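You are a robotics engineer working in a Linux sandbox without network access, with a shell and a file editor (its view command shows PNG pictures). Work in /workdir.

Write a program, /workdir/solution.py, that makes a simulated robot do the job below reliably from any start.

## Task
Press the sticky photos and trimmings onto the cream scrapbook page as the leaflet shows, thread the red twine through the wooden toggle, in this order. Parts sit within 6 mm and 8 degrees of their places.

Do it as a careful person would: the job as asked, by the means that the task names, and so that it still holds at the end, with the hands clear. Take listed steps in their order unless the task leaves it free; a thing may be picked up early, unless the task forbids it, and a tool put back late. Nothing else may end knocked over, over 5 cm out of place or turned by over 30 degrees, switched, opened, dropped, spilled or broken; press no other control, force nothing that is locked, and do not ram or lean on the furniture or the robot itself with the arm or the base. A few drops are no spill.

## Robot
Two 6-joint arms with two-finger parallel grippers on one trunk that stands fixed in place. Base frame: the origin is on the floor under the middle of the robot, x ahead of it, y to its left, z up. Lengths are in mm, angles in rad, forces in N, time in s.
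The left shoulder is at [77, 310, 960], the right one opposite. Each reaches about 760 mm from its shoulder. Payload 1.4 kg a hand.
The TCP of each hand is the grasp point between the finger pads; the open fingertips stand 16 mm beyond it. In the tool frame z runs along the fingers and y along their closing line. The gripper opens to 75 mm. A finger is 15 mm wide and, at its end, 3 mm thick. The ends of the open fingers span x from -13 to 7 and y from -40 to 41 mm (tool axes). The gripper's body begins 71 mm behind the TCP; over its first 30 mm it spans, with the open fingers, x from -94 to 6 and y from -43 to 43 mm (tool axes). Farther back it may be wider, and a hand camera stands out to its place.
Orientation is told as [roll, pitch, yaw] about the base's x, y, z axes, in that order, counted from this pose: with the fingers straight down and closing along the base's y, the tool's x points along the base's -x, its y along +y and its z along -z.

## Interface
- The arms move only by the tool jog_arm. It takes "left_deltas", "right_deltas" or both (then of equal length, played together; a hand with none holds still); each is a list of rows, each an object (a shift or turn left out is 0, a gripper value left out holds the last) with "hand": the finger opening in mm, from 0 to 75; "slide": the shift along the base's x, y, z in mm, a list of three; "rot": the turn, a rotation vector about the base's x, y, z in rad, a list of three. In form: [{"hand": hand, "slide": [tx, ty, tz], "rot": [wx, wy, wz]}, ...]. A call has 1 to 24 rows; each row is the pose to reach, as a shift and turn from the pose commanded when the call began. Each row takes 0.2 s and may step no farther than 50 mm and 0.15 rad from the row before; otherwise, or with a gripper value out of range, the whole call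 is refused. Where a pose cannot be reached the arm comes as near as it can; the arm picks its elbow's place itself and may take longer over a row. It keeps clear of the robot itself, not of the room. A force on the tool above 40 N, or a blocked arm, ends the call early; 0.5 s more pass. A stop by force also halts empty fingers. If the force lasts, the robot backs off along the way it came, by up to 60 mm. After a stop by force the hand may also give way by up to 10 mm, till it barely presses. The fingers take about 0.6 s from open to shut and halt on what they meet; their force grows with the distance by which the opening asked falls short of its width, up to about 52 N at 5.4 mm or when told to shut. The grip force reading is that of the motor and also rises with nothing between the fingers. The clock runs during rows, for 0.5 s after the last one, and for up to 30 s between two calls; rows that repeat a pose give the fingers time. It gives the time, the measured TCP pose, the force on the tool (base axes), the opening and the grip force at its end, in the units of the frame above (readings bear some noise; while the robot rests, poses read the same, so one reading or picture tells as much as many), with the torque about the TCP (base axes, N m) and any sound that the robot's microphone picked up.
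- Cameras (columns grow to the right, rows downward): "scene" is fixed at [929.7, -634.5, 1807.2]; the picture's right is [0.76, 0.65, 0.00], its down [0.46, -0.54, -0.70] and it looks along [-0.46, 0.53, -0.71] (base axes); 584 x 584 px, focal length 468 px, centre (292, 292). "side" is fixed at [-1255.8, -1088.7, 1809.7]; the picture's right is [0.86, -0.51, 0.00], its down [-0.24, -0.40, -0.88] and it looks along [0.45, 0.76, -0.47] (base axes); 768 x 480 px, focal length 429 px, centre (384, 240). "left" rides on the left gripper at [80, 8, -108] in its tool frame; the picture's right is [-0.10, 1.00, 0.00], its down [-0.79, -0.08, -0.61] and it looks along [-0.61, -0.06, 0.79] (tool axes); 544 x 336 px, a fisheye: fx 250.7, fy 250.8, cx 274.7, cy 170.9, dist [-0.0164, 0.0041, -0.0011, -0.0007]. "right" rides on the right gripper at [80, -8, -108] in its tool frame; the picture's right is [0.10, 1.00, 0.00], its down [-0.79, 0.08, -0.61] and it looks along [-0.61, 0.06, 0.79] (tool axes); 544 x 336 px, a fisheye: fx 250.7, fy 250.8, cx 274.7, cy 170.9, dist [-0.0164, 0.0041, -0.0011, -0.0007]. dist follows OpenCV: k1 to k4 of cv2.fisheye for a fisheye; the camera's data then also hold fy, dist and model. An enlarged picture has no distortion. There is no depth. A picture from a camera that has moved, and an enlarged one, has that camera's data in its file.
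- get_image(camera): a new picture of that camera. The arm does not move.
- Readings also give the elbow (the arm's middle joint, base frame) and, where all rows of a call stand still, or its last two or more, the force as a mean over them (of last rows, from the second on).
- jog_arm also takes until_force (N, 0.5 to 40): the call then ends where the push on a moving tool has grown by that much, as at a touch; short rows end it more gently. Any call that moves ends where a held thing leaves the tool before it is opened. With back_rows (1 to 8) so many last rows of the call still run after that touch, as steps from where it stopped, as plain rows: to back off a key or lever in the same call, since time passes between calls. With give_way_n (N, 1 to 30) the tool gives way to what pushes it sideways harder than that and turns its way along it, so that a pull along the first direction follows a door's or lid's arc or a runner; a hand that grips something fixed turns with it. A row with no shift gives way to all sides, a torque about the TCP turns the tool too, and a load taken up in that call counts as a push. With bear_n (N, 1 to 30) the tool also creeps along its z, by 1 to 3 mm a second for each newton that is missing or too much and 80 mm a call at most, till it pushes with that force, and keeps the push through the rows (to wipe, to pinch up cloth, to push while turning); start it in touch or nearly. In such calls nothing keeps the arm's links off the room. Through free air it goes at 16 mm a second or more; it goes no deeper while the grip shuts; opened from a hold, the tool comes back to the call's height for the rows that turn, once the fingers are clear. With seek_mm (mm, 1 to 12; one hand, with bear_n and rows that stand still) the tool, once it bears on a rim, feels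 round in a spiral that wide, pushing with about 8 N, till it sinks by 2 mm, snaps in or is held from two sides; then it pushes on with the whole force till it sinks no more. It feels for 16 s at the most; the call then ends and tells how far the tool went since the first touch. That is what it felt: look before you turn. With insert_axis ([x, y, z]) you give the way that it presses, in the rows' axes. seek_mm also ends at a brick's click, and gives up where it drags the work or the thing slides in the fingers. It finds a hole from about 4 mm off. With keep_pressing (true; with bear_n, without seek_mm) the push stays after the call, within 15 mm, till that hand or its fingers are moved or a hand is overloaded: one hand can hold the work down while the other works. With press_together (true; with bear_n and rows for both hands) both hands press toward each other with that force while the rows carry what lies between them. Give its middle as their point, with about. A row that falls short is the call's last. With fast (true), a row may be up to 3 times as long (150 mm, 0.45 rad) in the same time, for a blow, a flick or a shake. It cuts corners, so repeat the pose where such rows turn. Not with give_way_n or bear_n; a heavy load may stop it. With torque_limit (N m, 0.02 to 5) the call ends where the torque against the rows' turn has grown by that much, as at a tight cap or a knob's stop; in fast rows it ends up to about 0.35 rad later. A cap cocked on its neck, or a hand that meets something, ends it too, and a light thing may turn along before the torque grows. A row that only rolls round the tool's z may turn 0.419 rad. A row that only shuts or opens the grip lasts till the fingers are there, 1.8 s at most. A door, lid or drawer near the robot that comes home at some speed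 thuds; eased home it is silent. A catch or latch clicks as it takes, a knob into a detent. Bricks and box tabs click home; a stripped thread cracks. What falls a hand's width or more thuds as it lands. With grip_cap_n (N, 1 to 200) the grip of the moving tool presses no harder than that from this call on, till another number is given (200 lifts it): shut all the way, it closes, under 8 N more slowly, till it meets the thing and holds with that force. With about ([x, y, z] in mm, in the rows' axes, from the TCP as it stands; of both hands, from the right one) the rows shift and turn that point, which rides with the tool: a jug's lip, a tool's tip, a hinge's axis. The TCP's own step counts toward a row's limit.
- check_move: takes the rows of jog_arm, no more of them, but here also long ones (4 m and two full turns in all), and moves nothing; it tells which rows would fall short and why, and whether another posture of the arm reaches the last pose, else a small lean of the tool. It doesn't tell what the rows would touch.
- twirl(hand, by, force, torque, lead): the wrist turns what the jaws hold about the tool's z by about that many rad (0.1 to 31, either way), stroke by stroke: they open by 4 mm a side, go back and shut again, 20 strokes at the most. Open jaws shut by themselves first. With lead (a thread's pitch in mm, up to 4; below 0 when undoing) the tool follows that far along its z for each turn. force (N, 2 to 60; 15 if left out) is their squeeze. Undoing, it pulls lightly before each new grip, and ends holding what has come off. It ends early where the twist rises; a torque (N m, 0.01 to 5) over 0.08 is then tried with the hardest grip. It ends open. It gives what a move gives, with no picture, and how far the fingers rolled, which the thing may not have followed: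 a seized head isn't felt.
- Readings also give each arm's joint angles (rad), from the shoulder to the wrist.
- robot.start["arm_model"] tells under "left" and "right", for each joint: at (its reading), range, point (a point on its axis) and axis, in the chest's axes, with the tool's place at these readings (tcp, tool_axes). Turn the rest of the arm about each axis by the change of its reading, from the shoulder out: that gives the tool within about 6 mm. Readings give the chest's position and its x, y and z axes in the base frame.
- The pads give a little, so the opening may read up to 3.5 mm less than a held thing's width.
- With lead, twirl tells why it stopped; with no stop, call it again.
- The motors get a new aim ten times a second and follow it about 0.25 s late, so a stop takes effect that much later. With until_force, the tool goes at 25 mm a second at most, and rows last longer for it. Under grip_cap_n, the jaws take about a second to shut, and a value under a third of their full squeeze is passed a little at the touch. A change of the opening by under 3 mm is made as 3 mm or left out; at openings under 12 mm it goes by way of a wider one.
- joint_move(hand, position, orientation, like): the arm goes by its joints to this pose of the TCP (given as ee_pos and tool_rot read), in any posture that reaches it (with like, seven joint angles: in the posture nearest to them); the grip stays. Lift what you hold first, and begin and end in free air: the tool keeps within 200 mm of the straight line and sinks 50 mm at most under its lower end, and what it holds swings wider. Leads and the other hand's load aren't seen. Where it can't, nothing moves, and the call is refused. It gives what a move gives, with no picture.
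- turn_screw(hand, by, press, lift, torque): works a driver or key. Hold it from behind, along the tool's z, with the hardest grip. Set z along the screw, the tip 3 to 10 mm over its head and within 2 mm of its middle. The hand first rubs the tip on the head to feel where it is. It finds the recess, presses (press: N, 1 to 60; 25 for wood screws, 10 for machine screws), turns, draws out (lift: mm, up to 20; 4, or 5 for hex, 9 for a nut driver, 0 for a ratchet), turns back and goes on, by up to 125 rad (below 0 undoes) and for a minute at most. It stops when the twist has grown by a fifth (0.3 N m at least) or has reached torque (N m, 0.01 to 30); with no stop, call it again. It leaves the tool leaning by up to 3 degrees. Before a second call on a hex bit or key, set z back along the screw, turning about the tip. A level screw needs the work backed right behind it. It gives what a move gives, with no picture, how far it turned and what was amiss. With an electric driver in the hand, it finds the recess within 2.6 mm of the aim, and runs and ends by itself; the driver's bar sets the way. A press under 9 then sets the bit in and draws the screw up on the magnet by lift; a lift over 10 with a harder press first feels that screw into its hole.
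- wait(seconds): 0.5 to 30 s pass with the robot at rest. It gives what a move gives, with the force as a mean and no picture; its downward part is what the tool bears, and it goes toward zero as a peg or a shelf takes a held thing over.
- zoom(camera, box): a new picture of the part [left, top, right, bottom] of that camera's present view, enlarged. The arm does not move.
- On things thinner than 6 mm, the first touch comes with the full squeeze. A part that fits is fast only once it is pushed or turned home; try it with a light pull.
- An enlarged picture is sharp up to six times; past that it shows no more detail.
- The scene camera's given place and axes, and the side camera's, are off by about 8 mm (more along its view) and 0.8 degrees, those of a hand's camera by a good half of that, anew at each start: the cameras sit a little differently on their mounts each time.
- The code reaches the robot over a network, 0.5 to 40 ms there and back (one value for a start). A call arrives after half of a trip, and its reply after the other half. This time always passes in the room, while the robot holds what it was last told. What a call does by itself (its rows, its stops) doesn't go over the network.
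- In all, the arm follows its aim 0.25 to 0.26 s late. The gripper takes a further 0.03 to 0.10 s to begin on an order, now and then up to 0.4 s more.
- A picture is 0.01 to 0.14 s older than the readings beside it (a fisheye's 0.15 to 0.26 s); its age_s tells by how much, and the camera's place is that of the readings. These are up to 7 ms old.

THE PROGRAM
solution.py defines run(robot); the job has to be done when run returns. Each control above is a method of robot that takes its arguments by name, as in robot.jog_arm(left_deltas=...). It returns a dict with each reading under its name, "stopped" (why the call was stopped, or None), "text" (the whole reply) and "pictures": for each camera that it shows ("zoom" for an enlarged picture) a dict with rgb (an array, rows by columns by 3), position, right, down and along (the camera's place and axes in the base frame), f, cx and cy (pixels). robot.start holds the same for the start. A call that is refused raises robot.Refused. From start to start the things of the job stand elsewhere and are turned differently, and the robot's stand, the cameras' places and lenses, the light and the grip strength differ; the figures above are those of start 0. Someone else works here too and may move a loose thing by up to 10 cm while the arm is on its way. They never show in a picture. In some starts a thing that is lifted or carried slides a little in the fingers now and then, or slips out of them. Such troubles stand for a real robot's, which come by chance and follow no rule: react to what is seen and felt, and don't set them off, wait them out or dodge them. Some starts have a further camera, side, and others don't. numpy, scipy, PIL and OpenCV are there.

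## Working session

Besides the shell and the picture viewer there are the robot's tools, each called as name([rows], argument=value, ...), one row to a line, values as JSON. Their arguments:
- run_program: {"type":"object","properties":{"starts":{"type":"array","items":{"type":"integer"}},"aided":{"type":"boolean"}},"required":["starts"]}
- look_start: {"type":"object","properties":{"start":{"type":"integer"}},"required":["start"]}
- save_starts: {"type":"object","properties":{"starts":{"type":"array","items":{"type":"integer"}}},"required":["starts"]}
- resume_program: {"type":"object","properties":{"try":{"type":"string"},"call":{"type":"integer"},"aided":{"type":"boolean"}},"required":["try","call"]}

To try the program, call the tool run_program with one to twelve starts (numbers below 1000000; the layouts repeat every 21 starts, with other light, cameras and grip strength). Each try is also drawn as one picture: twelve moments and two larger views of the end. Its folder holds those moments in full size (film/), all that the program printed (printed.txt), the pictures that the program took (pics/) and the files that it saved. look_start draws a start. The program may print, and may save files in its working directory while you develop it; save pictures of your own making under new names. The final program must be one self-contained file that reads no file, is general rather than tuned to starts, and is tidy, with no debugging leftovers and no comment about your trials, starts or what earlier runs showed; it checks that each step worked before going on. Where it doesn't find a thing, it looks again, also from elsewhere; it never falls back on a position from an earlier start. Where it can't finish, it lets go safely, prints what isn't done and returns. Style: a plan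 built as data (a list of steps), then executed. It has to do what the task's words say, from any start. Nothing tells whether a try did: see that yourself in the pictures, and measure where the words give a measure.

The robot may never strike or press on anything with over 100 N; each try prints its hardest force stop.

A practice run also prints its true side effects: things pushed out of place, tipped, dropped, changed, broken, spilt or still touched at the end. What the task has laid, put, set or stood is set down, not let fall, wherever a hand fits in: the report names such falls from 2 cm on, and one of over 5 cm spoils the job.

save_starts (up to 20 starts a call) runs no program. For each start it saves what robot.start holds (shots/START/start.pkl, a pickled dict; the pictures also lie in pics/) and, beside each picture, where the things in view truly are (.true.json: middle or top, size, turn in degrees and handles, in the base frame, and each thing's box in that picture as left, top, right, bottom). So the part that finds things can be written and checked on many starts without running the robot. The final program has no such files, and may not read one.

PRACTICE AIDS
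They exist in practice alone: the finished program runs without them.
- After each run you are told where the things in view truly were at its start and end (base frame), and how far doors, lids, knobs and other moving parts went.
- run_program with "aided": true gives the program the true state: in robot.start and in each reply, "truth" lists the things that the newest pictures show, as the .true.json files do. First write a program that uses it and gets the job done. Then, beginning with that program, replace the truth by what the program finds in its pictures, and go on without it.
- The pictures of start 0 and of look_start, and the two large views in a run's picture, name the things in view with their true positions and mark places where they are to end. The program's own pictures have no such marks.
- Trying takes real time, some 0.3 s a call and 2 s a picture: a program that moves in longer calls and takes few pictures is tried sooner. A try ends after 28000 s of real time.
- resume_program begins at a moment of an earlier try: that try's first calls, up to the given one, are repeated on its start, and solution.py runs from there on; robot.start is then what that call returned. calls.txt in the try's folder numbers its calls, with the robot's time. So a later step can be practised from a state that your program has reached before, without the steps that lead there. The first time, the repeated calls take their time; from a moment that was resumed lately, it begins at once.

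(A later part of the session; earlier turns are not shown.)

```bash
cd /workdir; cat src/c_view.py src/d_parts.py
```

```text
# ---------------------------------------------------------------- pictures

def sample(image, pixels):
    flat = pixels.reshape(len(pixels), -1, 2).astype(np.float32)
    values = cv2.remap(image, flat, None, cv2.INTER_LINEAR, borderMode=cv2.BORDER_REPLICATE)
    return values.reshape(pixels.shape[:-1] + image.shape[2:])


def chroma(rgb):
    logs = np.log(rgb + 8.0)
    return logs[..., ::2] - logs[..., 1:2]


class View:
    """A picture with its lens, and the camera's pose in the board frame once that is known."""

    def __init__(self, picture):
        self.lens, self.rgb = picture, picture["rgb"]
        self.fisheye = picture.get("model") == "fisheye"
        left, _, right = np.linalg.svd(np.array([picture["right"], picture["down"], picture["along"]]).T)
        self.told = frame(left @ right, picture["position"])
        self.pose = self.told
        self.hidden = np.zeros(self.rgb.shape[:2], np.uint8)
        self.smooth = cv2.GaussianBlur(self.rgb.astype(np.float32), (0, 0), 0.7)
        self.grey = np.log(self.smooth[..., 1] + 12)
        self.tint, self.located = np.zeros(2), False

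    def pixels(self, points, pose=None):
        pose = self.pose if pose is None else pose
        ray, lens = (np.asarray(points, float) - pose[:3, 3]) @ pose[:3, :3], self.lens
        if self.fisheye:
            radius = np.maximum(np.hypot(ray[..., 0], ray[..., 1]), 1e-9)
            angle = np.arctan2(radius, ray[..., 2])
            scale = angle * np.polyval([*lens["dist"][::-1], 1], angle ** 2) / radius
            scale = np.where(angle < 1.02, scale, 1e2)
        else:
            scale = 1 / np.maximum(ray[..., 2], 1e-2)
        focal = np.array([lens["f"], lens.get("fy", lens["f"])])
        return ray[..., :2] * scale[..., None] * focal + (lens["cx"], lens["cy"])

    def rays(self, pixels):
        """Directions, in the camera's axes, of pixels of a picture without distortion."""
        plane = (np.atleast_2d(pixels) - (self.lens["cx"], self.lens["cy"])) / self.lens["f"]
        return unit(at_height(plane, 1))

    def clear(self, pixels, margin=3):
        """Which pixels lie in the picture and are not hidden."""
        size = np.array(self.rgb.shape[1::-1])
        inside = ((pixels > margin) & (pixels < size - 1 - margin)).all(-1)
        index = np.clip(pixels, 0, size - 1).astype(int)
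        return inside & (self.hidden[index[..., 1], index[..., 0]] == 0)

    def hide(self, points):
        corners = np.clip(self.pixels(points), -9000, 9000).astype(np.int32)
        cv2.fillConvexPoly(self.hidden, cv2.convexHull(corners), 1)

    def box(self, points):
        """A square part of the picture around some points, for zoom."""
        pixels, size = self.pixels(points), np.array(self.rgb.shape[1::-1])
        half = np.clip(np.ptp(pixels, axis=0).max() / 2, 24, size.min() / 2 - 1)
        middle = np.clip((pixels.min(0) + pixels.max(0)) / 2, half, size - half)
        return [int(v) for v in (*(middle - half), *(middle + half))]

    def measure_tint(self):
        """Reads the colour cast off the mat and the page, if enough of them shows."""
        points = np.mgrid[-130:131:10, -405:406:10, 0:1].reshape(3, -1).T
        points = points[(np.abs(np.abs(points[:, 1]) - 150) > 15) & self.clear(self.pixels(points))]
        if len(points) > 200:
            rgb = sample(self.smooth, self.pixels(points))
            casts = (chroma(rgb) - np.outer(np.abs(points[:, 1]) > 150, MAT_COLOUR))[rgb.max(1) < 245]
            casts = casts[norm(casts - self.tint, axis=1) < 0.35]
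            if len(casts) > 150:
                self.tint = np.median(casts, axis=0)

    def likeness(self, colour):
        """How much each pixel looks like a colour, from 0 to 1, in light or in shade."""
        seen, hue = chroma(self.smooth) - self.tint, unit(np.array(colour))
        strength, off = seen @ hue / norm(colour), seen @ (hue[1], -hue[0])
        enough = np.clip(np.minimum((strength - 0.3) / 0.35, 3 - strength), 0, 1)
        return (enough * np.exp(-(off / (0.06 + 0.3 * strength.clip(0) * norm(colour))) ** 4)).astype(np.float32)

    def across(self, points, normals, pose=None):
        """Pixels of points on lines, with the lines' normals and tangents there, and pixels per mm."""
        pixels = self.pixels(points, pose)
        tangent = unit(self.pixels(points + 0.5 * normals[1], pose) - pixels)
        normal = tangent[:, ::-1] * [-1, 1]
        scale = 2 * ((self.pixels(points + 0.5 * normals[0], pose) - pixels) * normal).sum(1)
        return pixels, normal * np.sign(scale)[:, None], tangent, np.abs(scale)


def profiles(image, pixels, normal, tangent, offsets):
    """The image across lines, averaged over a short stretch along them."""
    grid = offsets[:, None, None] * normal[:, None, None] + np.arange(-3, 4, 1.5)[:, None] * tangent[:, None, None]
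    return sample(image, pixels[:, None, None] + grid).mean(2)


def peak(strength, shape, offsets, reach):
    """For each row, the offset within reach of the greatest strength (refined on shape) and that strength."""
    rows = np.arange(len(strength))
    best = 1 + np.where(np.abs(offsets) <= reach[:, None], strength, -1e9)[:, 1:-1].argmax(1)
    before, here, after = (shape[rows, best + k] for k in (-1, 0, 1))
    return offsets[best] + np.clip((before - after) / 2 / np.minimum(before - 2 * here + after, -1e-6), -1, 1), best


def fit_to_lines(project, pose, guess, firmness, found, normal, weight, reach):
    """Moves a pose till the points that it projects meet the lines found; a robust least squares fit."""
    steps = np.diag([0.1] * 3 + [0.001] * 3)
    for tolerance in np.geomspace(max(1, reach / 2), max(0.6, reach / 16), 6):
        pixels = project(pose)
        miss = ((found - pixels) * normal).sum(1)
        slopes = np.stack([((project(nudged(pose, s)) - pixels) * normal).sum(1) / s.sum() for s in steps], 1)
        slopes[np.abs(slopes).max(1) > 1e5] = 0
        trust = weight / (1 + (miss / tolerance) ** 2) ** 2 / (2 * tolerance) ** 2
        information = slopes.T @ (slopes * trust[:, None])
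        pull = slopes.T @ (trust * miss) - firmness @ gap(pose, guess)
        pose = nudged(pose, np.linalg.solve(information + firmness, pull))
    return pose, information, miss


def fit_camera(view, pose, guess, spread, stages):
    """Fits the camera's pose to the printed marks, stage by stage (rank of marks, search in pixels).

    Returns a score that falls if the fit has slipped by a square of the grid, the number of marks met,
    the pose, and what the picture tells of it (an information matrix).
    """
    score, met, information = 0.0, 0, np.zeros((6, 6))
    width = 2 if view.lens["f"] < 400 else 3
    for rank, reach in stages:
        marks = MARKS[MARKS[:, 7] <= rank]
        marks = marks[view.clear(view.pixels(marks[:, :3], pose), 4)]
        pixels, normal, tangent, scale = view.across(marks[:, :3], (marks[:, 3:6], np.cross(marks[:, 3:6], UP)), pose)
        sharp = (scale < 50) & (scale > np.array([0.12, 0.35, 0.7])[marks[:, 7].astype(int)])
        marks, pixels, normal, tangent, scale = (a[sharp] for a in (marks, pixels, normal, tangent, scale))
        if len(marks) < 8:
            continue
        offsets = np.arange(-reach - width - 1, reach + width + 2)
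        grey = profiles(view.grey, pixels, normal, tangent, offsets)
        before, here, after = grey[:, :-2 * width], grey[:, width:-width], grey[:, 2 * width:]
        kind = marks[:, 6:7].astype(int)
        contrast = np.choose(kind, [np.minimum(before, after) - here, here - np.maximum(before, after),
                                    (after - before) / 4])
        shape = np.choose(kind, [before + after - 2 * here, 2 * here - before - after, np.exp(after) - np.exp(before)])
        limit = np.where(marks[:, 7] == 2, np.minimum(reach, 4 * scale), reach)
        offset, best = peak(np.where(kind == EDGE, shape, contrast), shape, offsets[width:-width], limit)
        kind, contrast = kind[:, 0], contrast[np.arange(len(best)), best]
        seen = contrast > np.array([0.02, 0.04, 0.06])[kind]
        pose, information, miss = fit_to_lines(lambda p: view.pixels(marks[:, :3], p), pose, guess, inv(spread),
                                               pixels + offset[:, None] * normal, normal,
                                               seen * np.where(kind == EDGE, 0.5, 1), reach)
        good, grid = seen & (np.abs(miss) < 1.2), kind == LIGHT_LINE
        bold, fine = (contrast[grid & (marks[:, 7] == r) & (scale > 0.7)].clip(0, 0.6) for r in (1, 2))
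        met = good.sum()
        score = good[~grid].sum() / ((~grid).sum() + 10) + 0.5 * good.mean()
        score += 3 * (bold.sum() - len(bold) * fine.sum() / max(len(fine), 1)) / (len(bold) + 30)
    return score, met, pose, information


def top_view(view, image, plane, half, step):
    """An image laid onto a plane (rows along its x, columns along its y), what of it is in sight, and where."""
    x, y = (np.arange(-h, h + step, step) for h in np.broadcast_to(half, 2))
    grid = apply(plane, np.stack(np.broadcast_arrays(x[:, None], y[None], 0), -1))
    pixels = view.pixels(grid)
    return sample(image, pixels), view.clear(pixels), grid


def search_board(view):
    """The board's rough pose in the base frame, from a picture of a fixed camera, or None."""
    def features(rgb):
        rgb = np.log(cv2.GaussianBlur(rgb.astype(np.float32), (0, 0), 1) + 15)
        return np.dstack([rgb[..., 1], 1.5 * (rgb[..., 0] - rgb[..., 1])])

    step, best = 6.0, (0.6, None)
    ahead = np.arange(-35, 36) * step
    grid = np.stack(np.meshgrid(ahead[3:-3], ahead, indexing="ij"), -1)
    patterns = {}
    for yaw in range(-40, 41, 5):
        x, y = np.abs(grid @ attitude(yaw)[:2, :2]).transpose(2, 0, 1)
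        layers = [(x < 139) & (y < 142), (x < 152) & (y < 152), x < 164]
        colours = [(205, 200, 190), (160, 65, 70), (52, 54, 64)]
        patterns[yaw] = features(np.select([m[..., None] for m in layers], colours, (180, 155, 120)))
    for z in range(600, 901, 20):
        rgb, in_sight, grid = top_view(view, view.rgb, lying(520, 0, z), (480, 680), step)
        seen = features(np.where(in_sight[..., None], rgb, 120))
        for yaw, pattern in patterns.items():
            _, score, _, (column, row) = cv2.minMaxLoc(cv2.matchTemplate(seen, pattern, cv2.TM_CCOEFF_NORMED))
            if score > best[0]:
                x, y, _ = grid[row + pattern.shape[0] // 2, column + pattern.shape[1] // 2]
                best = score, lying(x, y, z, yaw)
    return best[1]


def fit_board(view, board):
    """Refines the board's pose in the base frame on a picture of a fixed camera; None if it does not fit."""
    view.pose = inv(board) @ view.told
    lever = np.eye(6)
    lever[:3, 3:] = np.cross(np.eye(3), view.pose[:3, 3]).T
    spread = lever @ np.diag(np.square([30, 30, 30, 0.02, 0.02, 0.1])) @ lever.T
    score, _, view.pose, _ = fit_camera(view, view.pose, view.pose, spread,
                                        ((0, 30), (0, 14), (0, 8), (1, 6), (1, 4), (2, 2)))
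    board = view.told @ inv(view.pose)
    return lying(*board[:3, 3], heading(board)) if score > 0.6 else None


def fingertip_ray(view, expected):
    """The direction, in the camera's axes, of a dark fingertip near a pixel, against the page; or None."""
    half = int(0.085 * view.lens["f"])
    left, top = np.maximum(expected.astype(int) - half, 0)
    patch = view.rgb[top:int(expected[1]) + half, left:int(expected[0]) + half, 1]
    patch = cv2.resize(cv2.GaussianBlur(patch.astype(np.float32), (0, 0), 1), None, fx=4, fy=4)
    dark, light = np.percentile(patch, (2, 70))
    size = int(view.lens["f"] / 60) * 2 + 1
    finger = cv2.morphologyEx((patch < (dark + light) / 2).astype(np.uint8), cv2.MORPH_OPEN,
                              cv2.getStructuringElement(cv2.MORPH_ELLIPSE, (size, size)))
    count, labels, stats, _ = cv2.connectedComponentsWithStats(finger)
    if count < 2 or light < 2 * dark:
        return None
    finger = labels == 1 + stats[1:, cv2.CC_STAT_AREA].argmax()
    row = np.flatnonzero(finger.any(1))[0]
    column = np.flatnonzero(finger[min(row + size // 3, len(finger) - 1)]).mean()
    return view.rays([left + (column - 1.5) / 4, top + (row - 2) / 4])[0]


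# ---------------------------------------------------------------- finding parts

def spread_of(shift, degrees):
    return np.diag(np.square(np.r_[np.broadcast_to(shift, 3), np.radians(np.broadcast_to(degrees, 3))]))


def floor_at(point):
    """The height of what carries a thing that lies at a point and not on a block."""
    if (np.abs(point[:2]) < PAGE_HALF).all():
        return PAGE_Z
    return 0.0 if (np.abs(point[:2]) < MAT_HALF).all() else TABLE_Z


def search_part(view, like, part, plane, half, yaws):
    """The best match for a part that rests on a plane: its score and its pose."""
    step, middle = 1.5, part.body()[0][2, 3]
    image, in_sight, grid = top_view(view, like, plane @ lying(0, 0, middle), half, step)
    image = cv2.GaussianBlur((2 * image - 1) * in_sight, (0, 0), 0.7)
    points, normals = along(part.outline, 1)
    bands = [(-1, 1), (-2.5, 1), (3 + part.height / 4, -1), (5 + part.height / 4, -1)]
    size, best = int(norm(points, axis=1).max() / step) + 9, (0.0, plane)
    for yaw in yaws:
        kernel = np.zeros((2 * size + 1, 2 * size + 1), np.float32)
        for offset, sign in bands:
            cells = np.rint((points + offset * normals) @ attitude(yaw)[:2, :2].T / step).astype(int) + size
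            np.add.at(kernel, tuple(cells.T), sign / 4 / len(points))
        _, score, _, (column, row) = cv2.minMaxLoc(cv2.filter2D(image, -1, kernel, borderType=cv2.BORDER_CONSTANT))
        if score > best[0]:
            best = score, frame(plane[:3, :3] @ attitude(yaw), grid[row, column] - middle * plane[:3, 2])
    return best


def silhouette(part, pose, eye):
    """Points on the edge of a part's body as seen from a place, and their normals and tangents; in its own frame."""
    prism, outline, half = part.body()
    points, normals = (at_height(a, 0) for a in along(outline, 2))
    eye = apply(inv(pose @ prism), eye)
    points[:, 2] = -half * np.sign(eye[2]) * np.sign(((eye - points) * normals).sum(1))
    return apply(prism, points), normals @ prism[:3, :3].T, np.cross(normals, UP) @ prism[:3, :3].T


def fit_part(view, like, part, guess, spread, reaches=(6, 3, 1.5, 1)):
    """Fits a part's pose to its edges in a picture; gives the pose and the share of its edge that shows there."""
    pose, share = guess, 0.0
    for reach in reaches:
        points, normals, tangents = silhouette(part, pose, view.pose[:3, 3])
        count, in_sight = len(points), view.clear(view.pixels(apply(pose, points)))
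        if in_sight.sum() < 0.3 * count:
            return pose, 0.0
        points, axes = points[in_sight], [a[in_sight] @ pose[:3, :3].T for a in (normals, tangents)]
        pixels, normal, tangent, scale = view.across(apply(pose, points), axes)
        scale = np.percentile(scale, 80)
        reach, width = max(2, int(reach * scale)), max(1, int(0.6 * scale))
        offsets = np.arange(-reach - width - 1, reach + width + 2)
        alike, rgb = (profiles(image, pixels, normal, tangent, offsets) for image in (like, view.smooth))
        drop = alike[:, :-2 * width] - alike[:, 2 * width:]
        change = norm(rgb[:, width - 1:-width - 1] - rgb[:, width + 1:len(offsets) - width + 1], axis=2)
        strength = drop * (0.5 + change / (change.max(1, keepdims=True) + 1))
        offset, best = peak(strength, change, offsets[width:-width], np.full(len(points), reach))
        seen = drop[np.arange(len(best)), best] > 0.2
        if seen.sum() < 8:
            return pose, 0.0
        points, found, normal = points[seen], (pixels + offset[:, None] * normal)[seen], normal[seen]
        pose, _, miss = fit_to_lines(lambda p: view.pixels(apply(p, points)), pose, guess, inv(spread),
                                     found, normal, 1.0, max(reach, 1.5 * scale))
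        share = (np.abs(miss) < 0.8 + 0.5 * scale).sum() / max(in_sight.sum(), 0.7 * count)
    return pose, share


def stitch_turn(view, part, pose):
    """By how many degrees a button's cross stitch is turned from where a pose has it; 0 if it does not show."""
    grey, _, _ = top_view(view, view.smooth.min(2), pose @ lying(0, 0, part.height - 0.5), 5.5, 0.25)
    x, y = np.mgrid[-14:15, -14:15]
    arms = -np.exp(4j * np.arctan2(y, x)) * (np.abs(np.hypot(x, y) - 10) < 4)
    dark, light = np.percentile(grey[8:-8, 8:-8], (20, 95))
    thread = grey > (dark + light) / 2
    best = max((arms[thread[row:row + 29, column:column + 29]].sum() for row, column in np.ndindex(17, 17)), key=abs)
    return np.degrees(np.angle(best)) / 4 if abs(best) > 70 and light > 1.6 * np.median(grey) else 0.0


def spot_part(view, part, middle, half, yaw):
    """Searches a picture for a part that lies about; gives how sure that is, and its pose turned nearest to a yaw."""
    like, best = view.likeness(part.colour), (0.0, None)
    turns = [0] if part.stitched else np.arange(-part.period / 2, part.period / 2, 6)
    for z in (REST_Z, PAGE_Z, TABLE_Z):
        score, pose = search_part(view, like, part, lying(*middle, z, yaw), half, turns)
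        if score > 0.3 and (z == TABLE_Z) == (floor_at(pose[:3, 3]) == TABLE_Z):
            pose, share = fit_part(view, like, part, pose, spread_of((5, 5, 3), (2, 2, part.turn_doubt)))
            if share > 0.5 and score + share > best[0] + 0.1:
                best = score + share, pose
    return best


def resting_pose(view, part, guess, supports):
    """A part's pose in an enlarged picture, flat on one of some heights if that fits; None if it does not show."""
    like = view.likeness(part.colour)
    pose, share = fit_part(view, like, part, guess, spread_of(8, (8, 8, part.turn_doubt)))
    z = min(supports, key=lambda z: abs(z + 0.7 - pose[2, 3]))
    sight = pose[:3, 3] - view.pose[:3, 3]
    flat = lying(*(pose[:3, 3] + sight * (z - pose[2, 3]) / sight[2]), heading(pose))
    flat, flat_share = fit_part(view, like, part, flat, spread_of((3, 3, 0.2), (0.2, 0.2, part.turn_doubt)), (2, 1))
    if max(share, flat_share) < 0.55:
        return None
    if flat_share > share * (0.75 if slope(pose) > 4.5 else 0.5):
        pose = flat
    return pose @ lying(0, 0, 0, stitch_turn(view, part, pose)) if part.stitched else pose


def held_pose(view, part, expected):
    """The pose of a part in the fingers, from an enlarged picture; None if it does not show."""
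    like = view.likeness(part.colour)
    _, shift = search_part(view, like, part, expected, 15, [0] if part.stitched else range(-12, 13, 4))
    spread = spread_of((3, 3, 1.5), (6, 6, part.turn_doubt))
    pose, share = max((fit_part(view, like, part, guess, spread) for guess in (expected, shift)), key=itemgetter(1))
    return pose if share > 0.4 else None
```

```bash
cd /workdir; cat src/d_twine.py src/e_arm.py
```

```text
# ---------------------------------------------------------------- finding the twine

def redness(colour):
    """High for the twine's red, low for wood and for what is orange or yellow."""
    return colour[..., 0] + 1.5 * np.minimum(colour[..., 1], 0)


def follow_strand(red, start, angle):
    """Walks along a striped strand in a map with 2 cells per mm, from a cell in a direction, 2 mm a step."""
    ahead, sideways, path = np.arange(2.0, 19), np.linspace(-5, 5, 11), [np.array(start, float)]
    for _ in range(125):
        angles = angle + np.radians(np.arange(-24, 25, 4))
        ways = np.c_[np.cos(angles), np.sin(angles)]
        ink = sample(red, (path[-1] + ahead[:, None] * ways[:, None])[..., ::-1]).mean(1)
        best = (ink * (1 - 0.5 * (angles - angle) ** 2)).argmax()
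        if ink[best] < 0.1:
            break
        angle, way, side = angles[best], ways[best], ways[best][::-1] * [-1, 1]
        point = path[-1] + 4 * way
        stripe = point + sideways[:, None, None] * side + np.arange(-7, 8)[:, None] * way
        weight = sample(red, stripe[..., ::-1]).mean(1)
        path.append(point + side * (weight @ sideways) / max(weight.sum(), 1e-6))
    way = unit(path[-1] - path[max(0, len(path) - 4)]) if len(path) > 1 else np.array([np.cos(angle), np.sin(angle)])
    beyond = np.arange(-10.0, 14)
    stripe = path[-1] + beyond[:, None, None] * way + np.arange(-2, 3)[:, None] * way[::-1] * [-1, 1]
    last = beyond[sample(red, stripe[..., ::-1]).max(1) > 0.3].max(initial=-4)
    end = path[-1] + last * way
    return [point for point in path[:-5]] + [point for point in path[-5:] if (end - point) @ way > 2] + [end]


def strands(view, plane, half, count):
    """Red strands as they would lie on a plane, the longest first; each as points 1 mm apart."""
    red, in_sight, grid = top_view(view, redness(chroma(view.smooth) - view.tint), plane, half, 0.5)
    red = cv2.GaussianBlur(red.clip(0).astype(np.float32), (0, 0), 1)
    red = cv2.morphologyEx(red, cv2.MORPH_TOPHAT, cv2.getStructuringElement(cv2.MORPH_ELLIPSE, (15, 15)))
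    red = np.pad((np.clip((red - 0.1) / 0.25, 0, 1) * in_sight)[1:-1, 1:-1], 1)
    ridge = cv2.GaussianBlur(red, (0, 0), 4) - 2 * cv2.GaussianBlur(red, (0, 0), 16)
    found = []
    for _ in range(count):
        _, strength, _, (column, row) = cv2.minMaxLoc(ridge)
        if strength < 0.02:
            break
        angles = np.radians(np.arange(0, 180, 6))
        spokes = (row, column) + np.arange(-18, 19)[:, None] * np.c_[np.cos(angles), np.sin(angles)][:, None]
        angle = angles[sample(red, spokes[..., ::-1]).mean(1).argmax()]
        forth, back = (follow_strand(red, (row, column), angle + half_turn) for half_turn in (0, np.pi))
        path = np.array(forth[::-1] + back[1:])
        cv2.polylines(ridge, [np.vstack([path, (row, column)])[:, ::-1].astype(np.int32)], False, 0, 24)
        if len(path) > 3:
            found.append(resampled(grid[0, 0] + path / 2 @ plane[:3, :2].T))
    return sorted(found, key=len, reverse=True)


def resampled(points):
    """A line through points, smoothed a little, as points 1 mm apart."""
    run = np.r_[0, np.cumsum(norm(np.diff(points, axis=0), axis=1))]
    even = np.linspace(0, run[-1], max(2, int(round(run[-1])) + 1))
    points = np.stack([np.interp(even, run, axis) for axis in points.T], 1)
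    return savgol_filter(points, min(21, (len(points) - 1) | 1), 2, axis=0) if len(points) > 5 else points


def end_in_view(view, expected):
    """The twine from its tip inward, on the plane that faces the camera through an expected stretch of it."""
    way = unit(expected[-1] - expected[0])
    side = unit(np.cross(expected[0] - view.pose[:3, 3], way))
    plane = frame(np.c_[way, side, np.cross(way, side)], (expected[0] + expected[-1]) / 2)
    options = [line[::step] for line in strands(view, plane, (len(expected) / 2 + 25, 30), 4) for step in (1, -1)]
    options = [line for line in options if len(line) > 8 and unit(line[8] - line[0]) @ way > 0.6]
    return min(options, key=lambda line: norm(line[0] - expected[0]), default=None)


def twine_end(views, expected):
    """The twine from its tip inward, about as far as an expected stretch, from two pictures; None if not seen."""
    lines = [end_in_view(view, expected) for view in views]
    if any(line is None for line in lines):
        return None
    eyes = [view.pose[:3, 3] for view in views]
    first, second = unit(lines[0][:len(expected)] - eyes[0]), unit(lines[1] - eyes[1])
    base, points = eyes[1] - eyes[0], []
    for index, ray in enumerate(first):
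        off = second @ unit(np.cross(ray, base))
        match = np.abs(off[:2 * index + 8]).argmin()
        normal = np.cross(second[match], second[min(match + 2, len(second) - 1)] - second[max(match - 2, 0)])
        if abs(off[match]) * norm(lines[1][match] - eyes[1]) < 2.5:
            points.append(eyes[0] + ray * (base @ normal) / (ray @ normal))
    return resampled(np.array(points)) if len(points) > 8 else None
# ---------------------------------------------------------------- arms

# A hand's own frame is at the middle of the fingers' flat ends: x away from the camera, y along the
# closing line, z back along the fingers.
FINGERS_DOWN = np.diag([-1.0, 1.0, -1.0])
HAND_IN_TOOL = frame(FINGERS_DOWN, (2, 0, 16))
END_HALF = 5.0                                                 # half the length of a finger's flat end
CAMERA_HOUSING = np.array([(x, y, z) for x, z in ((-124, 103), (-95, 100)) for y in (-30, -10, 10, 30)])
BEAM_X, BEAM_Z = 143, 840                                      # front and top of the robot's beam, base frame
FRICTION = np.array([1.5, 15, 6, 4, 5, 4.0]) * 1e-3            # rad by which each joint trails its command
STIFFNESS = np.array([80, 80, 80, 40, 10, 10]) * 1e3           # N mm per rad
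SMALLEST_STEP = np.array([0.5, 1, 1, 2, 3, 4]) * 1e-3
HOVER_Z, GRIP_N = 42.0, 10
WORKING_JOINTS = np.array([0, 1, 1, 1, np.pi / 2, 0])


class Linkage:
    """The kinematics of an arm in the base frame, from the robot's own description."""

    def __init__(self, start, side):
        model = start["arm_model"][side]
        chest = frame(np.array(start["chest axes"]).T, start["chest position"])
        moving = [i for i, (low, high) in enumerate(model["range"]) if high > low]
        self.zero, self.limits = np.array(model["at"])[moving], np.array(model["range"])[moving]
        self.points = apply(chest, model["point"])[moving]
        self.axes = unit(np.array(model["axis"])[moving] @ chest[:3, :3].T)
        tool = chest @ frame(np.array(model["tool_axes"]).T, model["tcp"])
        self.hand = frame(Rotation.from_matrix(tool[:3, :3]).as_matrix(), tool[:3, 3]) @ HAND_IN_TOOL
        self.wrist = self.points[5] + self.axes[5] * (self.axes[5] @ (self.points[4] - self.points[5]))

    def forward(self, joints):
        """The hand's pose and its Jacobian."""
        rotation, shift, points, axes = np.eye(3), np.zeros(3), [], []
        for axis, point, angle in zip(self.axes, self.points, joints - self.zero):
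            points.append(rotation @ point + shift)
            axes.append(rotation @ axis)
            rotation = rotation @ turn(axis * angle)
            shift = points[-1] - rotation @ point
        pose = frame(rotation, shift) @ self.hand
        return pose, np.vstack([np.cross(axes, pose[:3, 3] - points).T, np.transpose(axes)])

    def inverse(self, pose):
        """The joints for a pose, elbow up, and the reach to spare (below zero if it falls short)."""
        (base, shoulder, elbow, knuckle), (upright, hinge, _, _, tilt, roll) = self.points[:4], self.axes
        moved = pose @ inv(self.hand)
        swing = angle_about(upright, self.wrist - base, apply(moved, self.wrist) - base)
        back = turn(-swing * upright)
        wrist, rotation = base + back @ (apply(moved, self.wrist) - base), back @ moved[:3, :3]
        lean = np.arcsin(np.clip([hinge @ rotation @ roll, hinge @ roll], -1, 1))
        sideways = (lean[0] - lean[1]) * np.sign(np.cross(tilt, roll) @ hinge)
        pitch = angle_about(hinge, turn(sideways * tilt) @ roll, rotation @ roll)
        spin = angle_about(roll, tilt, (turn(pitch * hinge) @ turn(sideways * tilt)).T @ rotation @ tilt)
        span = wrist - turn(pitch * hinge) @ (self.wrist - knuckle) - shoulder
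        upper, fore = elbow - shoulder, knuckle - elbow
        cosine = (span @ span - upper @ upper - fore @ fore) / (2 * norm(upper) * norm(fore))
        bend = np.arccos(np.clip(cosine, -1, 1)) - angle_about(hinge, upper, fore)
        lift = angle_about(hinge, upper + turn(bend * hinge) @ fore, span)
        joints = self.zero + [swing, lift, bend, pitch - lift - bend, sideways, spin]
        middle = self.limits.mean(1)
        return middle + wrap(joints - middle, 2 * np.pi), norm(upper) + norm(fore) - norm(span)


class Arm:
    """Moves a hand in the board frame, and learns from each picture how its readings err."""

    # Spreads of the errors: joint zeros, sag, joint gains, the hand, the board, and a local remainder.
    LOCAL = np.array([1.2] * 3 + [0.004] * 3)
    SPREADS = np.r_[[0.025] * 5, 0.05, [0.02] * 4, [0.006] * 6, [1.5] * 3, [0.01] * 3,
                    15, 15, 15, 0.003, 0.003, 0.025, LOCAL]

    def __init__(self, robot, side):
        self.robot, self.side = robot, side
        self.linkage = Linkage(robot.start, side)
        self.board = np.eye(4)
        self.errors, self.doubt = np.zeros(len(self.SPREADS)), np.diag(self.SPREADS ** 2)
        self.droop, self.resting, self.parked = np.zeros(6), True, False
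        self.load, self.gripped = None, 0.0    # points of what it has taken, in the hand's frame, and its width
        self.read(robot.start)
        self.command, self.aim = self.reading, self.joints
        self.overview = View(robot.start["pictures"][side])
        self.camera, self.tint = inv(self.reading) @ self.overview.told, np.zeros(2)

    def read(self, reply):
        rotation = Rotation.from_euler("xyz", reply[f"{self.side}_tool_rot"]).as_matrix() @ FINGERS_DOWN
        self.reading = frame(rotation, reply[f"{self.side}_ee_pos"]) @ HAND_IN_TOOL
        self.joints = self.linkage.inverse(self.reading)[0]
        self.opening = reply[f"{self.side}_gripper_width"]
        self.force = np.array(reply.get(f"{self.side}_mean force", reply[f"{self.side}_wrist_force"]))

    # -- where the hand truly is

    def error_model(self, joints):
        """The hand's pose by the readings, and how each error would move it."""
        pose, jacobian = self.linkage.forward(joints)
        pose, spin = inv(self.board) @ pose, np.kron(np.eye(2), self.board[:3, :3].T)
        jacobian = spin @ jacobian
        load = -(jacobian[2] + np.cross(jacobian[3:].T, pose[:3, :3] @ (30, 0, 80))[:, 2]) / 400
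        board = np.eye(6)
        board[:3, 3:] = np.cross(np.eye(3), pose[:3, 3]).T
        return pose, np.hstack([jacobian, (jacobian * load)[:, 1:5], jacobian * (joints - WORKING_JOINTS),
                                np.kron(np.eye(2), pose[:3, :3]), board, np.eye(6)])

    @property
    def pose(self):
        pose, model = self.error_model(self.joints)
        return nudged(pose, model @ self.errors)

    def solve(self, pose):
        """The joint readings at which the hand truly has a pose, and the reach to spare."""
        joints, spare = self.linkage.inverse(self.board @ pose)
        for _ in range(2):
            joints, spare = self.linkage.inverse(self.board @ nudged(pose, -self.error_model(joints)[1] @ self.errors))
        low, high = self.linkage.limits.T
        return joints, min(spare, 100 * (joints - low).min(), 100 * (high - joints).min())

    def reaches(self, pose, spare=14):
        x, _, z = apply(self.board @ pose, CAMERA_HOUSING).T
        return np.maximum(x - BEAM_X, z - BEAM_Z).min() > 12 and self.solve(pose)[1] > spare

    def works_at(self, pose, spare=14):
        """Whether it reaches a pose, and the hovering height above that."""
        return self.reaches(pose, spare) and self.reaches(at_level(pose, HOVER_Z), spare / 2)

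    def bearing(self, point):
        """The direction of a point from the shoulder, in degrees."""
        x, y, _ = point - apply(inv(self.board), self.linkage.points[0])
        return np.degrees(np.arctan2(y, x))

    def distance(self, point):
        return norm((point - apply(inv(self.board), self.linkage.points[0]))[:2])

    def picture(self, around=None):
        """A picture from where the hand is believed to be, enlarged around some points if given."""
        self.settle()
        if around is None:
            view = View(self.robot.get_image(camera=self.side)["pictures"][self.side])
        else:
            self.overview.pose = self.pose @ self.camera
            view = View(self.robot.zoom(camera=self.side, box=self.overview.box(around))["pictures"]["zoom"])
        view.pose, view.tint = self.pose @ self.camera, self.tint
        self.hide_fingers(view)
        return view

    def hide_fingers(self, view):
        half = self.opening / 2
        for side in (1, -1):
            corners = [(-7, -1, -1), (-7, 5, -1), (7, -1, -1), (7, 5, -1), (-9, 9, 15), (22, -1, 15), (-9, -1, 15),
                       (-9, 32, 65), (-9, -1, 65), (60, -1, 65), (60, 32, 65)]
            view.hide(apply(self.pose, [(x, side * (half + y), z) for x, y, z in corners]))
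        view.hide(apply(self.pose, [(x, y, z) for x in (-5, 90) for y in (-75, 75) for z in (72, 120)]))

    def look(self, covers=()):
        """Takes a picture and corrects the belief about the hand's pose by the marks that nothing covers."""
        view = self.picture()
        fingers = view.hidden.copy()
        for corners in covers:
            view.hide(corners)
        believed, model = self.pose, self.error_model(self.joints)[1]
        lever = np.eye(6)
        lever[:3, 3:] = np.cross(np.eye(3), view.pose[:3, 3] - believed[:3, 3]).T
        spread = lever @ (model @ self.doubt @ model.T + np.diag(self.LOCAL ** 2)) @ lever.T
        fine = ((1, 5), (2, 3), (2, 2))
        coarse = [((0, 50), (0, 25), (0, 12), (1, 10)) + fine, ((0, 25), (1, 14), (1, 8)) + fine]
        searches = coarse if np.trace(spread[:3, :3]) > 150 else [fine, ((0, 14), (1, 8)) + fine]
        best = max((fit_camera(view, view.pose, view.pose, spread, stages) for stages in searches), key=itemgetter(0))
        if best[0] < 1.35:
            wide = spread + spread_of(8, 1)
            slips = [shifted(best[2], (x, y, 0)) for x, y in ((10, 0), (-10, 0), (0, 10), (0, -10))]
            others = [fit_camera(view, pose, view.pose, wide, fine[1:]) for pose in slips]
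            other = max(others + [fit_camera(view, view.pose, view.pose, wide, coarse[1])], key=itemgetter(0))
            best = other if other[0] > best[0] + 0.3 else best
        score, met, camera, information = best
        view.located = met > 40 and score > 0.7
        if view.located:
            noise = inv(lever.T @ information @ lever + np.diag(0.01 / self.LOCAL ** 2)) * 0.5
            surprise = gap(camera @ inv(self.camera), believed)
            gain = self.doubt @ model.T @ inv(model @ self.doubt @ model.T + noise)
            self.errors = self.errors + gain @ surprise
            self.doubt = self.doubt - gain @ model @ self.doubt
            view.pose = self.pose @ self.camera
            view.measure_tint()
        view.hidden, self.tint = fingers, view.tint
        return view

    def find_fingertips(self):
        """Places the camera on the hand by where the fingertips show at two openings; False if they do not."""
        rows, values = [np.array([[0, 0, 0, 1.0]])], [[1.65]]
        for opening in (30, 75):
            self.grip(opening)
            view = self.picture(apply(self.pose, [(-END_HALF, y, 0) for y in (-55, 55)]))
            for side in (1, -1):
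                corner = np.array([-END_HALF, side * self.opening / 2, 0])
                ray = fingertip_ray(view, view.pixels(corner + (0, side * 1.65, 0), self.camera))
                if ray is None:
                    return False
                off_ray = np.eye(3) - np.outer(self.camera[:3, :3] @ ray, self.camera[:3, :3] @ ray)
                rows.append(np.c_[off_ray, -side * off_ray[:, 1]])
                values.append(off_ray @ corner)
        rows, values = np.vstack(rows), np.hstack(values)
        answer = np.linalg.lstsq(rows, values, rcond=None)[0]
        if np.abs(rows @ answer - values).max() > 0.8 or norm(answer[:3] - self.camera[:3, 3]) > 20:
            return False
        self.camera = frame(self.camera[:3, :3], answer[:3])
        return True

    # -- moving

    def jog(self, aims, opening=None, **options):
        """Commands the joints to each aim in turn; False if the robot ended that early."""
        poses, before = [self.command], self.reading
        for aim in aims:
            last, change = poses[-1], gap(self.linkage.forward(aim)[0], poses[-1])
            count = 1 + int(max(norm(change[:3]) / 45, norm(change[3:]) / 0.14))
            poses += [nudged(last, change * (k + 1) / count) for k in range(count)]
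        complete = True
        while complete and len(poses) > 1:
            tools = [pose @ inv(HAND_IN_TOOL) for pose in poses[:25]]
            rows = [{"slide": c[:3].tolist(), "rot": c[3:].tolist()} for c in (gap(t, tools[0]) for t in tools[1:])]
            if opening is not None:
                rows = [dict(row, hand=float(np.clip(opening, 0, 75))) for row in rows]
            reply = self.robot.jog_arm(**{f"{self.side}_deltas": rows}, **options)
            self.read(reply)
            complete = not reply["stopped"] and "out of reach" not in reply["text"]
            if complete:
                poses = poses[len(rows):]
            elif "now the measured one" in reply["text"]:
                poses = [self.reading]
            else:
                way = [nudged(a, gap(b, a) * k / 10) for a, b in zip(poses, poses[1:25]) for k in range(11)]
                poses = [min(way, key=lambda pose: norm(gap(pose, self.reading) * [1, 1, 1, 50, 50, 50]))]
        self.command, self.resting, self.parked = poses[0], False, False
        self.aim = self.linkage.inverse(self.command)[0]
        kept = np.exp(-0.03 - norm(gap(self.reading, before) * [1, 1, 1, 100, 100, 100]) / 150)
        fade = np.r_[np.ones(len(self.errors) - 6), [kept] * 6]
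        self.errors, self.doubt = fade * self.errors, self.doubt * np.outer(fade, fade)
        self.doubt[-6:, -6:] += np.diag((1 - kept ** 2) * self.LOCAL ** 2)
        return complete

    def follow(self, path, opening=None, learn=True):
        """Runs through joint positions with the command leading by as much as each joint trails."""
        aims, held = [], self.joints
        for joints in path:
            way = np.sign(joints - held) * (np.abs(joints - held) > SMALLEST_STEP)
            held = np.where(way, joints, held)
            aims.append(np.clip(held + way * FRICTION + self.droop, *self.linkage.limits.T))
        complete = self.jog([*aims, aims[-1]], opening)
        if complete and learn:
            self.settle()
            self.droop = np.clip(self.droop + 0.4 * way ** 2 * (held - self.joints), -0.03, 0.03)
        return complete

    def settle(self):
        for _ in range(6):
            if not self.resting:
                before = self.reading
                self.read(self.robot.wait(seconds=0.5))
                self.resting = norm(gap(self.reading, before)[:3]) < 0.4

    def line(self, pose, step):
        """Joint positions along the straight way to a pose."""
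        start = self.pose
        change = gap(pose, start)
        count = 1 + int(max(norm(change[:3]) / step, norm(change[3:]) / 0.1))
        path, spare = zip(*(self.solve(nudged(start, change * (k + 1) / count)) for k in range(count)))
        if min(spare) < -8:
            raise Failed(f"the way is out of the {self.side} arm's reach")
        return path

    def move(self, pose, step=30.0, within=None, opening=None, learn=True):
        """Goes straight to a pose, and corrects what is left till it is within a distance of it."""
        complete = self.follow(self.line(pose, step), opening, learn)
        for _ in range(6 if within else 0):
            if not complete or norm(gap(pose, self.pose) * [1, 1, 1, 30, 30, 30]) < within:
                break
            complete = self.follow(self.line(pose, step))
        return complete

    def grip(self, opening, **options):
        return self.jog([self.aim] * 4, opening, **options)

    def shut(self, load=None):
        self.grip(0, grip_cap_n=GRIP_N)
        self.load, self.gripped = load, self.opening

    @property
    def holds(self):
        return self.load is not None and self.opening > self.gripped / 2 - 2

    def release(self):
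        self.load = None
        self.grip(self.opening + 12)

    def push(self, force):
        """Bears on what the hand touches with a force (N, board axes)."""
        torque = (self.board[:3, :3] @ force) @ self.linkage.forward(self.joints)[1][:3]
        lead = torque / STIFFNESS + np.tanh(torque / 200) * FRICTION + self.droop
        shares = (0.25, 0.5, 0.75, 1, 1, 1, 1, 1)
        return self.jog([self.aim + share * (self.joints + lead - self.aim) for share in shares])

    def vantage(self, point, distance, above=0.0):
        """A pose from which the camera has a point some degrees off the fingertips, on their open side."""
        sight = attitude(pitch=-above) @ unit(-self.camera[:3, 3])
        for pitch in range(0, 46, 5):
            for swing in (0, 15, -15):
                rotation = attitude(self.bearing(point) + swing, pitch)
                pose = frame(rotation, point - rotation @ (distance * sight + self.camera[:3, 3]))
                if pose[2, 3] > 45 and self.reaches(pose):
                    return pose
        return None

    def park(self):
        point = self.linkage.points[0] * [1, 1, 0] + (220, 130 if self.side == "left" else -130, 960)
        if not self.parked:
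            self.rise()
            self.move(inv(self.board) @ frame(point=point), step=40, learn=False)
        self.parked = True

    def rise(self, z=HOVER_Z):
        if self.pose[2, 3] < z - 4:
            self.move(at_level(self.pose, z), step=12, learn=False)

    def travel(self, pose, opening=None):
        """Goes over everything that lies about to a pose at hovering height or above."""
        self.rise()
        if not self.move(pose, opening=opening):
            raise Failed(f"the {self.side} arm was stopped on its way")
```

```bash
cd /workdir; cat src/f_plan.py src/g_job.py
```

```text
# ---------------------------------------------------------------- choosing how to take a part

PITCHES = range(0, 36, 5)
JAW_PLAY = 14.0    # by how much the fingers open wider than what they go round


def finger_ends(opening):
    corners = (-END_HALF, 0), (END_HALF, 0), (END_HALF + 6, 6)
    return np.array([(x, side * (opening / 2 + y), z) for x, z in corners for y in (0, 3) for side in (1, -1)])


class Terrain:
    """The height of what lies about, from pairs of a part and its pose."""
    CORNER = np.array([-400, -700])

    def __init__(self, things):
        self.heights = np.full((801, 1401), TABLE_Z, np.float32)
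        self.add(at_height(rectangle(*MAT_HALF), 0))
        self.add(at_height(rectangle(*PAGE_HALF), PAGE_Z))
        for corners in sorted((part.corners(pose, 3) for part, pose in things), key=lambda c: c[:, 2].max()):
            self.add(corners)

    def add(self, corners):
        hull = cv2.convexHull((corners[:, :2] - self.CORNER)[:, ::-1].astype(np.int32))
        cv2.fillConvexPoly(self.heights, hull, float(corners[:, 2].max()))

    def under(self, points):
        cells = np.clip(points[:, :2] - self.CORNER, 0, np.array(self.heights.shape) - 1).astype(int)
        return self.heights[tuple(cells.T)]

    def admits(self, hand, opening):
        """Whether a hand can be at a pose without its fingers or its camera meeting anything."""
        fingers, housing = apply(hand, finger_ends(opening)), apply(hand, CAMERA_HOUSING)
        return (fingers[:, 2] > self.under(fingers) - 1).all() and (housing[:, 2] > self.under(housing) + 7).all()

    def cleared(self, hand, opening, margin=0.0):
        """A hand's pose, raised as far as its fingers need to be clear."""
        fingers = apply(hand, finger_ends(opening))
        return shifted(hand, max(0, margin + (self.under(fingers) - fingers[:, 2]).max()) * UP)

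    def highest(self, part, pose, margin, to=None):
        """The highest thing under a part, or under its way to another pose."""
        outline = at_height(along(part.outline + margin * unit(part.outline), 5)[0], 0)
        change = gap(pose if to is None else to, pose)
        shares = np.linspace(0, 1, 2 + int(norm(change[:3]) / 10))
        return max(self.under(apply(nudged(pose, share * change), outline * scale)).max()
                   for share in shares for scale in (1, 0.5))


@dataclass
class Carry:
    """One way to take a part from where it lies to a target."""
    arm: Arm
    hand: np.ndarray      # the hand's pose in the part's frame
    width: float
    target: np.ndarray
    lean: float           # degrees by which the part's far edge is still up when its near edge touches down

    @property
    def opening(self):
        return min(75.0, self.width + JAW_PLAY)


def touchdown(part, target, tilt, hand, width):
    """The hand's pose when a part, tilted in a way, or else a finger first touches where the part is to lie."""
    pose = target @ frame(tilt)
    low = apply(pose, np.vstack([at_height(part.outline, 0), apply(hand, finger_ends(width))]))[:, 2].min()
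    return shifted(pose, (target[2, 3] - low) * UP) @ hand


def choose_carry(arms, terrain, part, pose, target):
    """The most upright way in which one hand can take a part to a target, or None."""
    options = [(pitch + 3 * lean + (1 if part.stitched else 7) * rank, hold, pitch, lean)
               for rank, hold in enumerate(part.holds)
               for pitch in PITCHES for lean in (range(0, 21, 5) if abs(hold[2]) == 90 else [0])]
    for _, (x, y, yaw, width), pitch, lean in sorted(options):
        slant = np.sin(np.radians(pitch))
        hand = lying(x, y, part.pinch, yaw) @ frame(attitude(pitch=pitch), (3 * slant, 0, END_HALF * slant))
        ends = pose @ hand, touchdown(part, target, attitude(pitch=lean), hand, width)
        if all(terrain.admits(end, width + JAW_PLAY) for end in ends):
            for arm in arms:
                if all(arm.works_at(end) for end in ends):
                    return Carry(arm, hand, width, target, lean)
    return None


def free_spots(arms, terrain, part):
    """Poses at which the page has room for a part, those that both arms reach most easily first."""
    places = product((0, 45, -45), range(-115, 116, 15), range(-120, 121, 15))
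    spots = [lying(x, y, PAGE_Z, yaw) for yaw, x, y in places]
    spots.sort(key=lambda spot: max(arm.distance(spot[:3, 3]) for arm in arms) + abs(heading(spot)))
    for spot in spots:
        if (np.abs(part.corners(spot)[:, :2]) < PAGE_HALF).all() and terrain.highest(part, spot, 8) == PAGE_Z:
            yield spot


def choose_route(arms, terrain, part, pose):
    """The next carry of a part: to its place if one hand can do that, else to a spot from which one can."""
    carry = choose_carry(arms, terrain, part, pose, part.target)
    spots = islice(free_spots(arms, terrain, part), 60)
    while carry is None:
        spot = next(spots, None)
        if spot is None:
            raise Failed(f"no hand can bring the {part.name} to its place")
        carry = choose_carry(arms, terrain, part, pose, spot)
        if carry and not choose_carry(arms, terrain, part, spot, part.target):
            carry = None
    return carry


def choose_touch(arms, terrain, point):
    """An arm and the most upright pose in which its shut fingertips touch a point."""
    for pitch in PITCHES:
        for swing in (0, 25, -25, 50, -50):
            for arm in arms:
                rotation = attitude(arm.bearing(point) + swing, pitch)
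                hand = frame(rotation, point + rotation @ (END_HALF * min(1, pitch / 5), 0, 0))
                housing = apply(hand, CAMERA_HOUSING)
                if arm.works_at(hand, 16) and (housing[:, 2] > terrain.under(housing) + 10).all():
                    return arm, hand
    raise Failed("no hand reaches there")
# ---------------------------------------------------------------- the work on the page

PRESS_N = 15
GOOD, FAIR = (3.2, 4.0), (4.5, 6.0)    # mm and degrees off a place: the aim, and the limit


class Bench:
    """The robot, what it knows of the things on the table, and what it does with the parts."""

    def __init__(self, robot):
        self.robot = robot
        self.arms = [Arm(robot, side) for side in ("left", "right")]
        self.scene = View(robot.start["pictures"]["scene"])
        self.where = {}    # the pose in which each part was last seen

    def terrain(self, without=None):
        return Terrain([(part, pose) for part, pose in self.where.items() if part is not without])

    def look(self, arm, held=None):
        """A picture in which the hand's place is fixed; held is a part in that hand with its pose there."""
        arm.settle()
        poses = {**self.where, **({held[0]: arm.pose @ held[1]} if held else {})}
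        return arm.look([part.corners(pose, 3) for part, pose in poses.items()])

    def use(self, arm):
        """Clears the way for one arm."""
        for other in self.arms:
            if other is not arm:
                other.park()
        return arm

    def let_go(self, arm):
        """Sets down what a hand holds, right where it is, and lifts the hand clear."""
        if arm.holds:
            points = apply(arm.pose, arm.load)
            drop = (points[:, 2] - self.terrain().under(points)).min()
            with suppress(Failed):
                arm.move(shifted(arm.pose, -max(drop, 0) * UP), step=6)
        if arm.load is not None:
            arm.release()
        with suppress(Failed):
            arm.rise()

    # -- looking about

    def scene_view(self, around):
        view = View(self.robot.zoom(camera="scene", box=self.scene.box(around))["pictures"]["zoom"])
        view.pose, view.tint = self.scene.pose, self.scene.tint
        return view

    def find_page(self):
        """Finds the board with the scene camera, or else with any other."""
        self.use(None)
        for camera in sorted(self.robot.start["pictures"], key=lambda camera: camera != "scene"):
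            view = View(self.robot.get_image(camera=camera)["pictures"][camera])
            board = search_board(view)
            if board is not None:
                box = view.box(apply(board, at_height(rectangle(200, 200), 0)))
                view = View(self.robot.zoom(camera=camera, box=box)["pictures"]["zoom"])
                board = fit_board(view, board)
            if board is not None:
                view.measure_tint()
                self.scene.pose, self.scene.tint = view.pose @ inv(view.told) @ self.scene.told, view.tint
                for arm in self.arms:
                    arm.board = board
                return
        raise Failed("the page is not in sight")

    def calibrate(self, arm):
        """Finds a hand's fingertips in its camera, and the hand over the page."""
        for x, y, distance in ((0, 0, 270), (-30, 30, 250), (-30, -30, 290)):
            pose = arm.vantage(np.array([x, y, PAGE_Z]), distance)
            if pose is not None:
                self.use(arm).travel(pose)
                if arm.find_fingertips() and self.look(arm).located:
                    return
        raise Failed(f"the {arm.side} hand's camera does not make out its fingertips and the page")

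    def hand_over(self, point, distance):
        """Brings the nearer hand's camera to a distance from a point; gives that arm, or None if neither reaches."""
        for arm in sorted(self.arms, key=lambda arm: arm.distance(point)):
            pose = arm.vantage(point, distance, 12)
            if pose is not None:
                self.use(arm).travel(pose, 75)
                return arm
        return None

    def views_about(self, near=None):
        """Pictures of the table, each with the middle of what it shows; first from over a point if one is given."""
        def by_hand(x, y):
            arm = self.hand_over(np.array([x, y, 0.0]), 300)
            if arm is not None:
                yield self.look(arm), (x, y)

        if near is not None:
            yield from by_hand(*near[:2])
        self.use(None)
        for y in (290, -290, 0):
            yield self.scene_view(at_height(rectangle(200, 230) + (0, y), 0)), (0, y)
        for y in (300, -300, 0, 480, -480):
            for x in (-60, 60):
                yield from by_hand(x, y)

    def locate(self, parts, near=None):
        """Looks for parts all over the table, from one place after another, till each has been seen."""
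        found = {}
        for view, middle in self.views_about(near):
            for part in parts:
                last = heading(self.where.get(part, part.target))
                sure, pose = spot_part(view, part, middle, 260, last)
                if sure > found.get(part, 1.15):
                    found[part], self.where[part] = sure, pose
            parts = [part for part in parts if found.get(part, 0) < 1.4]
            if not parts:
                return
        if any(part not in found for part in parts):
            raise Failed("not found: " + ", ".join(part.name for part in parts if part not in found))

    def inspect(self, arm, part):
        """Measures where a part lies from where a hand is; False if it does not show."""
        last = self.where[part]
        _, pose = spot_part(self.look(arm), part, last[:2, 3], 140, heading(last))
        if pose is not None:
            below = self.terrain(part).under(pose[None, :3, 3])[0]
            supports = {below, REST_Z} if below == 0 else {below}
            pose = resting_pose(arm.picture(part.corners(pose, 12)), part, pose, supports)
        if pose is not None:
            self.where[part] = pose
        return pose is not None

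    def keep_track(self, arm, part):
        """Measures where a part lies, and searches for it if it has gone; False in that case."""
        if arm is not None and self.inspect(arm, part):
            return True
        self.locate([part], self.where[part][:3, 3])
        return False

    # -- moving parts

    def pick(self, part, carry):
        """Takes a part off its support; False if it was not where it was expected or was not caught."""
        arm, expected = self.use(carry.arm), self.where[part]
        arm.travel(at_level(expected @ carry.hand, HOVER_Z + min(0, expected[2, 3])), carry.opening)
        if not self.keep_track(arm, part) or norm(gap(self.where[part], expected) * [1, 1, 1, 50, 50, 50]) > 8:
            return False
        hand = self.where[part] @ carry.hand
        if not (arm.move(shifted(hand, 10 * UP), within=2.5) and arm.move(hand, step=6, within=1.8)):
            return False
        arm.shut(part.corners(inv(carry.hand)))
        return abs(arm.opening - carry.width) < 3.5

    def set_down(self, part, carry):
        """Carries the part in the fingers to its target and lets go there; False if it was lost on the way."""
        arm, grip = carry.arm, inv(carry.arm.pose) @ self.where[part]
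        terrain, start = self.terrain(part), self.where[part]
        level = max(terrain.highest(part, start, 10, carry.target), REST_Z) + 12
        aim = touchdown(part, carry.target, attitude(pitch=carry.lean), inv(grip), carry.width)
        arm.move(shifted(arm.pose, (level - start[2, 3]) * UP), step=12, learn=False)
        if arm.holds:
            arm.move(shifted(aim, (level - carry.target[2, 3]) * UP), step=20)
        for height in (5, 3):
            self.look(arm, (part, grip))
            pose = held_pose(arm.picture(part.corners(arm.pose @ grip, 12)), part, arm.pose @ grip)
            if pose is None or not arm.holds:
                return False
            grip = inv(arm.pose) @ pose
            aim = next(self.landings(part, carry, inv(grip), terrain), aim)
            arm.move(shifted(aim, height * UP), step=10, within=1.5)
        arm.move(shifted(aim, -1.5 * UP), step=3, learn=False)
        arm.release()
        self.where[part] = carry.target
        return True

    @staticmethod
    def landings(part, carry, hand, terrain):
        """Poses of the hand for setting a part down that may have tipped in the grip, the most level first."""
        tipped = carry.hand[:3, :3] @ hand[:3, :3].T
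        tipped = Rotation.from_matrix(attitude(-heading(tipped)) @ tipped).as_rotvec()
        for share in (0, 0.5, 1):
            aim = touchdown(part, carry.target, attitude(pitch=carry.lean) @ turn(share * tipped), hand, carry.width)
            if carry.arm.works_at(aim, 8) and terrain.admits(aim, carry.width):
                yield aim

    def place(self, part):
        """Brings a part to its place."""
        for attempt in range(9):
            if part.sits(self.where[part], GOOD if attempt < 5 else FAIR):
                return
            carry = choose_route(self.arms, self.terrain(part), part, self.where[part])
            picked = self.pick(part, carry)
            delivered = picked and self.set_down(part, carry)
            self.let_go(carry.arm)
            if picked and not (delivered and self.inspect(carry.arm, part)):
                self.locate([part], carry.arm.pose[:3, 3])
        raise Failed(f"the {part.name} does not come to its place")

    def press(self, part):
        """Presses a part onto the page with the shut fingertips; False if they did not bear on it."""
        arms = sorted(self.arms, key=lambda arm: arm.parked)
        arm, hand = choose_touch(arms, self.terrain(), apply(self.where[part], part.height * UP))
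        self.use(arm).travel(at_level(hand, HOVER_Z), 0)
        self.look(arm)
        if arm.opening > 3:
            arm.shut()
        arm.move(shifted(hand, 5 * UP), step=12, within=2)
        arm.move(shifted(hand, -UP), step=3, learn=False)
        arm.push(-PRESS_N * UP)
        borne = -8 < arm.pose[2, 3] - hand[2, 3] < 3 and arm.force[2] > PRESS_N / 3
        arm.rise()
        return self.keep_track(arm, part) and borne

    def stick(self, part):
        """Brings a part to its place, presses it on, and sees that it has stayed there."""
        for _ in range(3):
            if not part.sits(self.where[part], FAIR):
                self.place(part)
            if self.press(part) and part.sits(self.where[part], FAIR):
                return
        raise Failed(f"the {part.name} does not stay in its place")

    def review(self):
        """Looks over the whole page with the hands clear, and puts right what has left its place."""
        self.use(None)
        view = self.scene_view(at_height(rectangle(*PAGE_HALF), PAGE_Z))
        for part in PARTS:
            pose = resting_pose(view, part, self.where[part], {part.place[2]})
            if pose is None or not part.sits(pose, FAIR):
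                self.keep_track(self.hand_over(self.where[part][:3, 3], 170), part)
                if not part.sits(self.where[part], FAIR):
                    self.stick(part)
```

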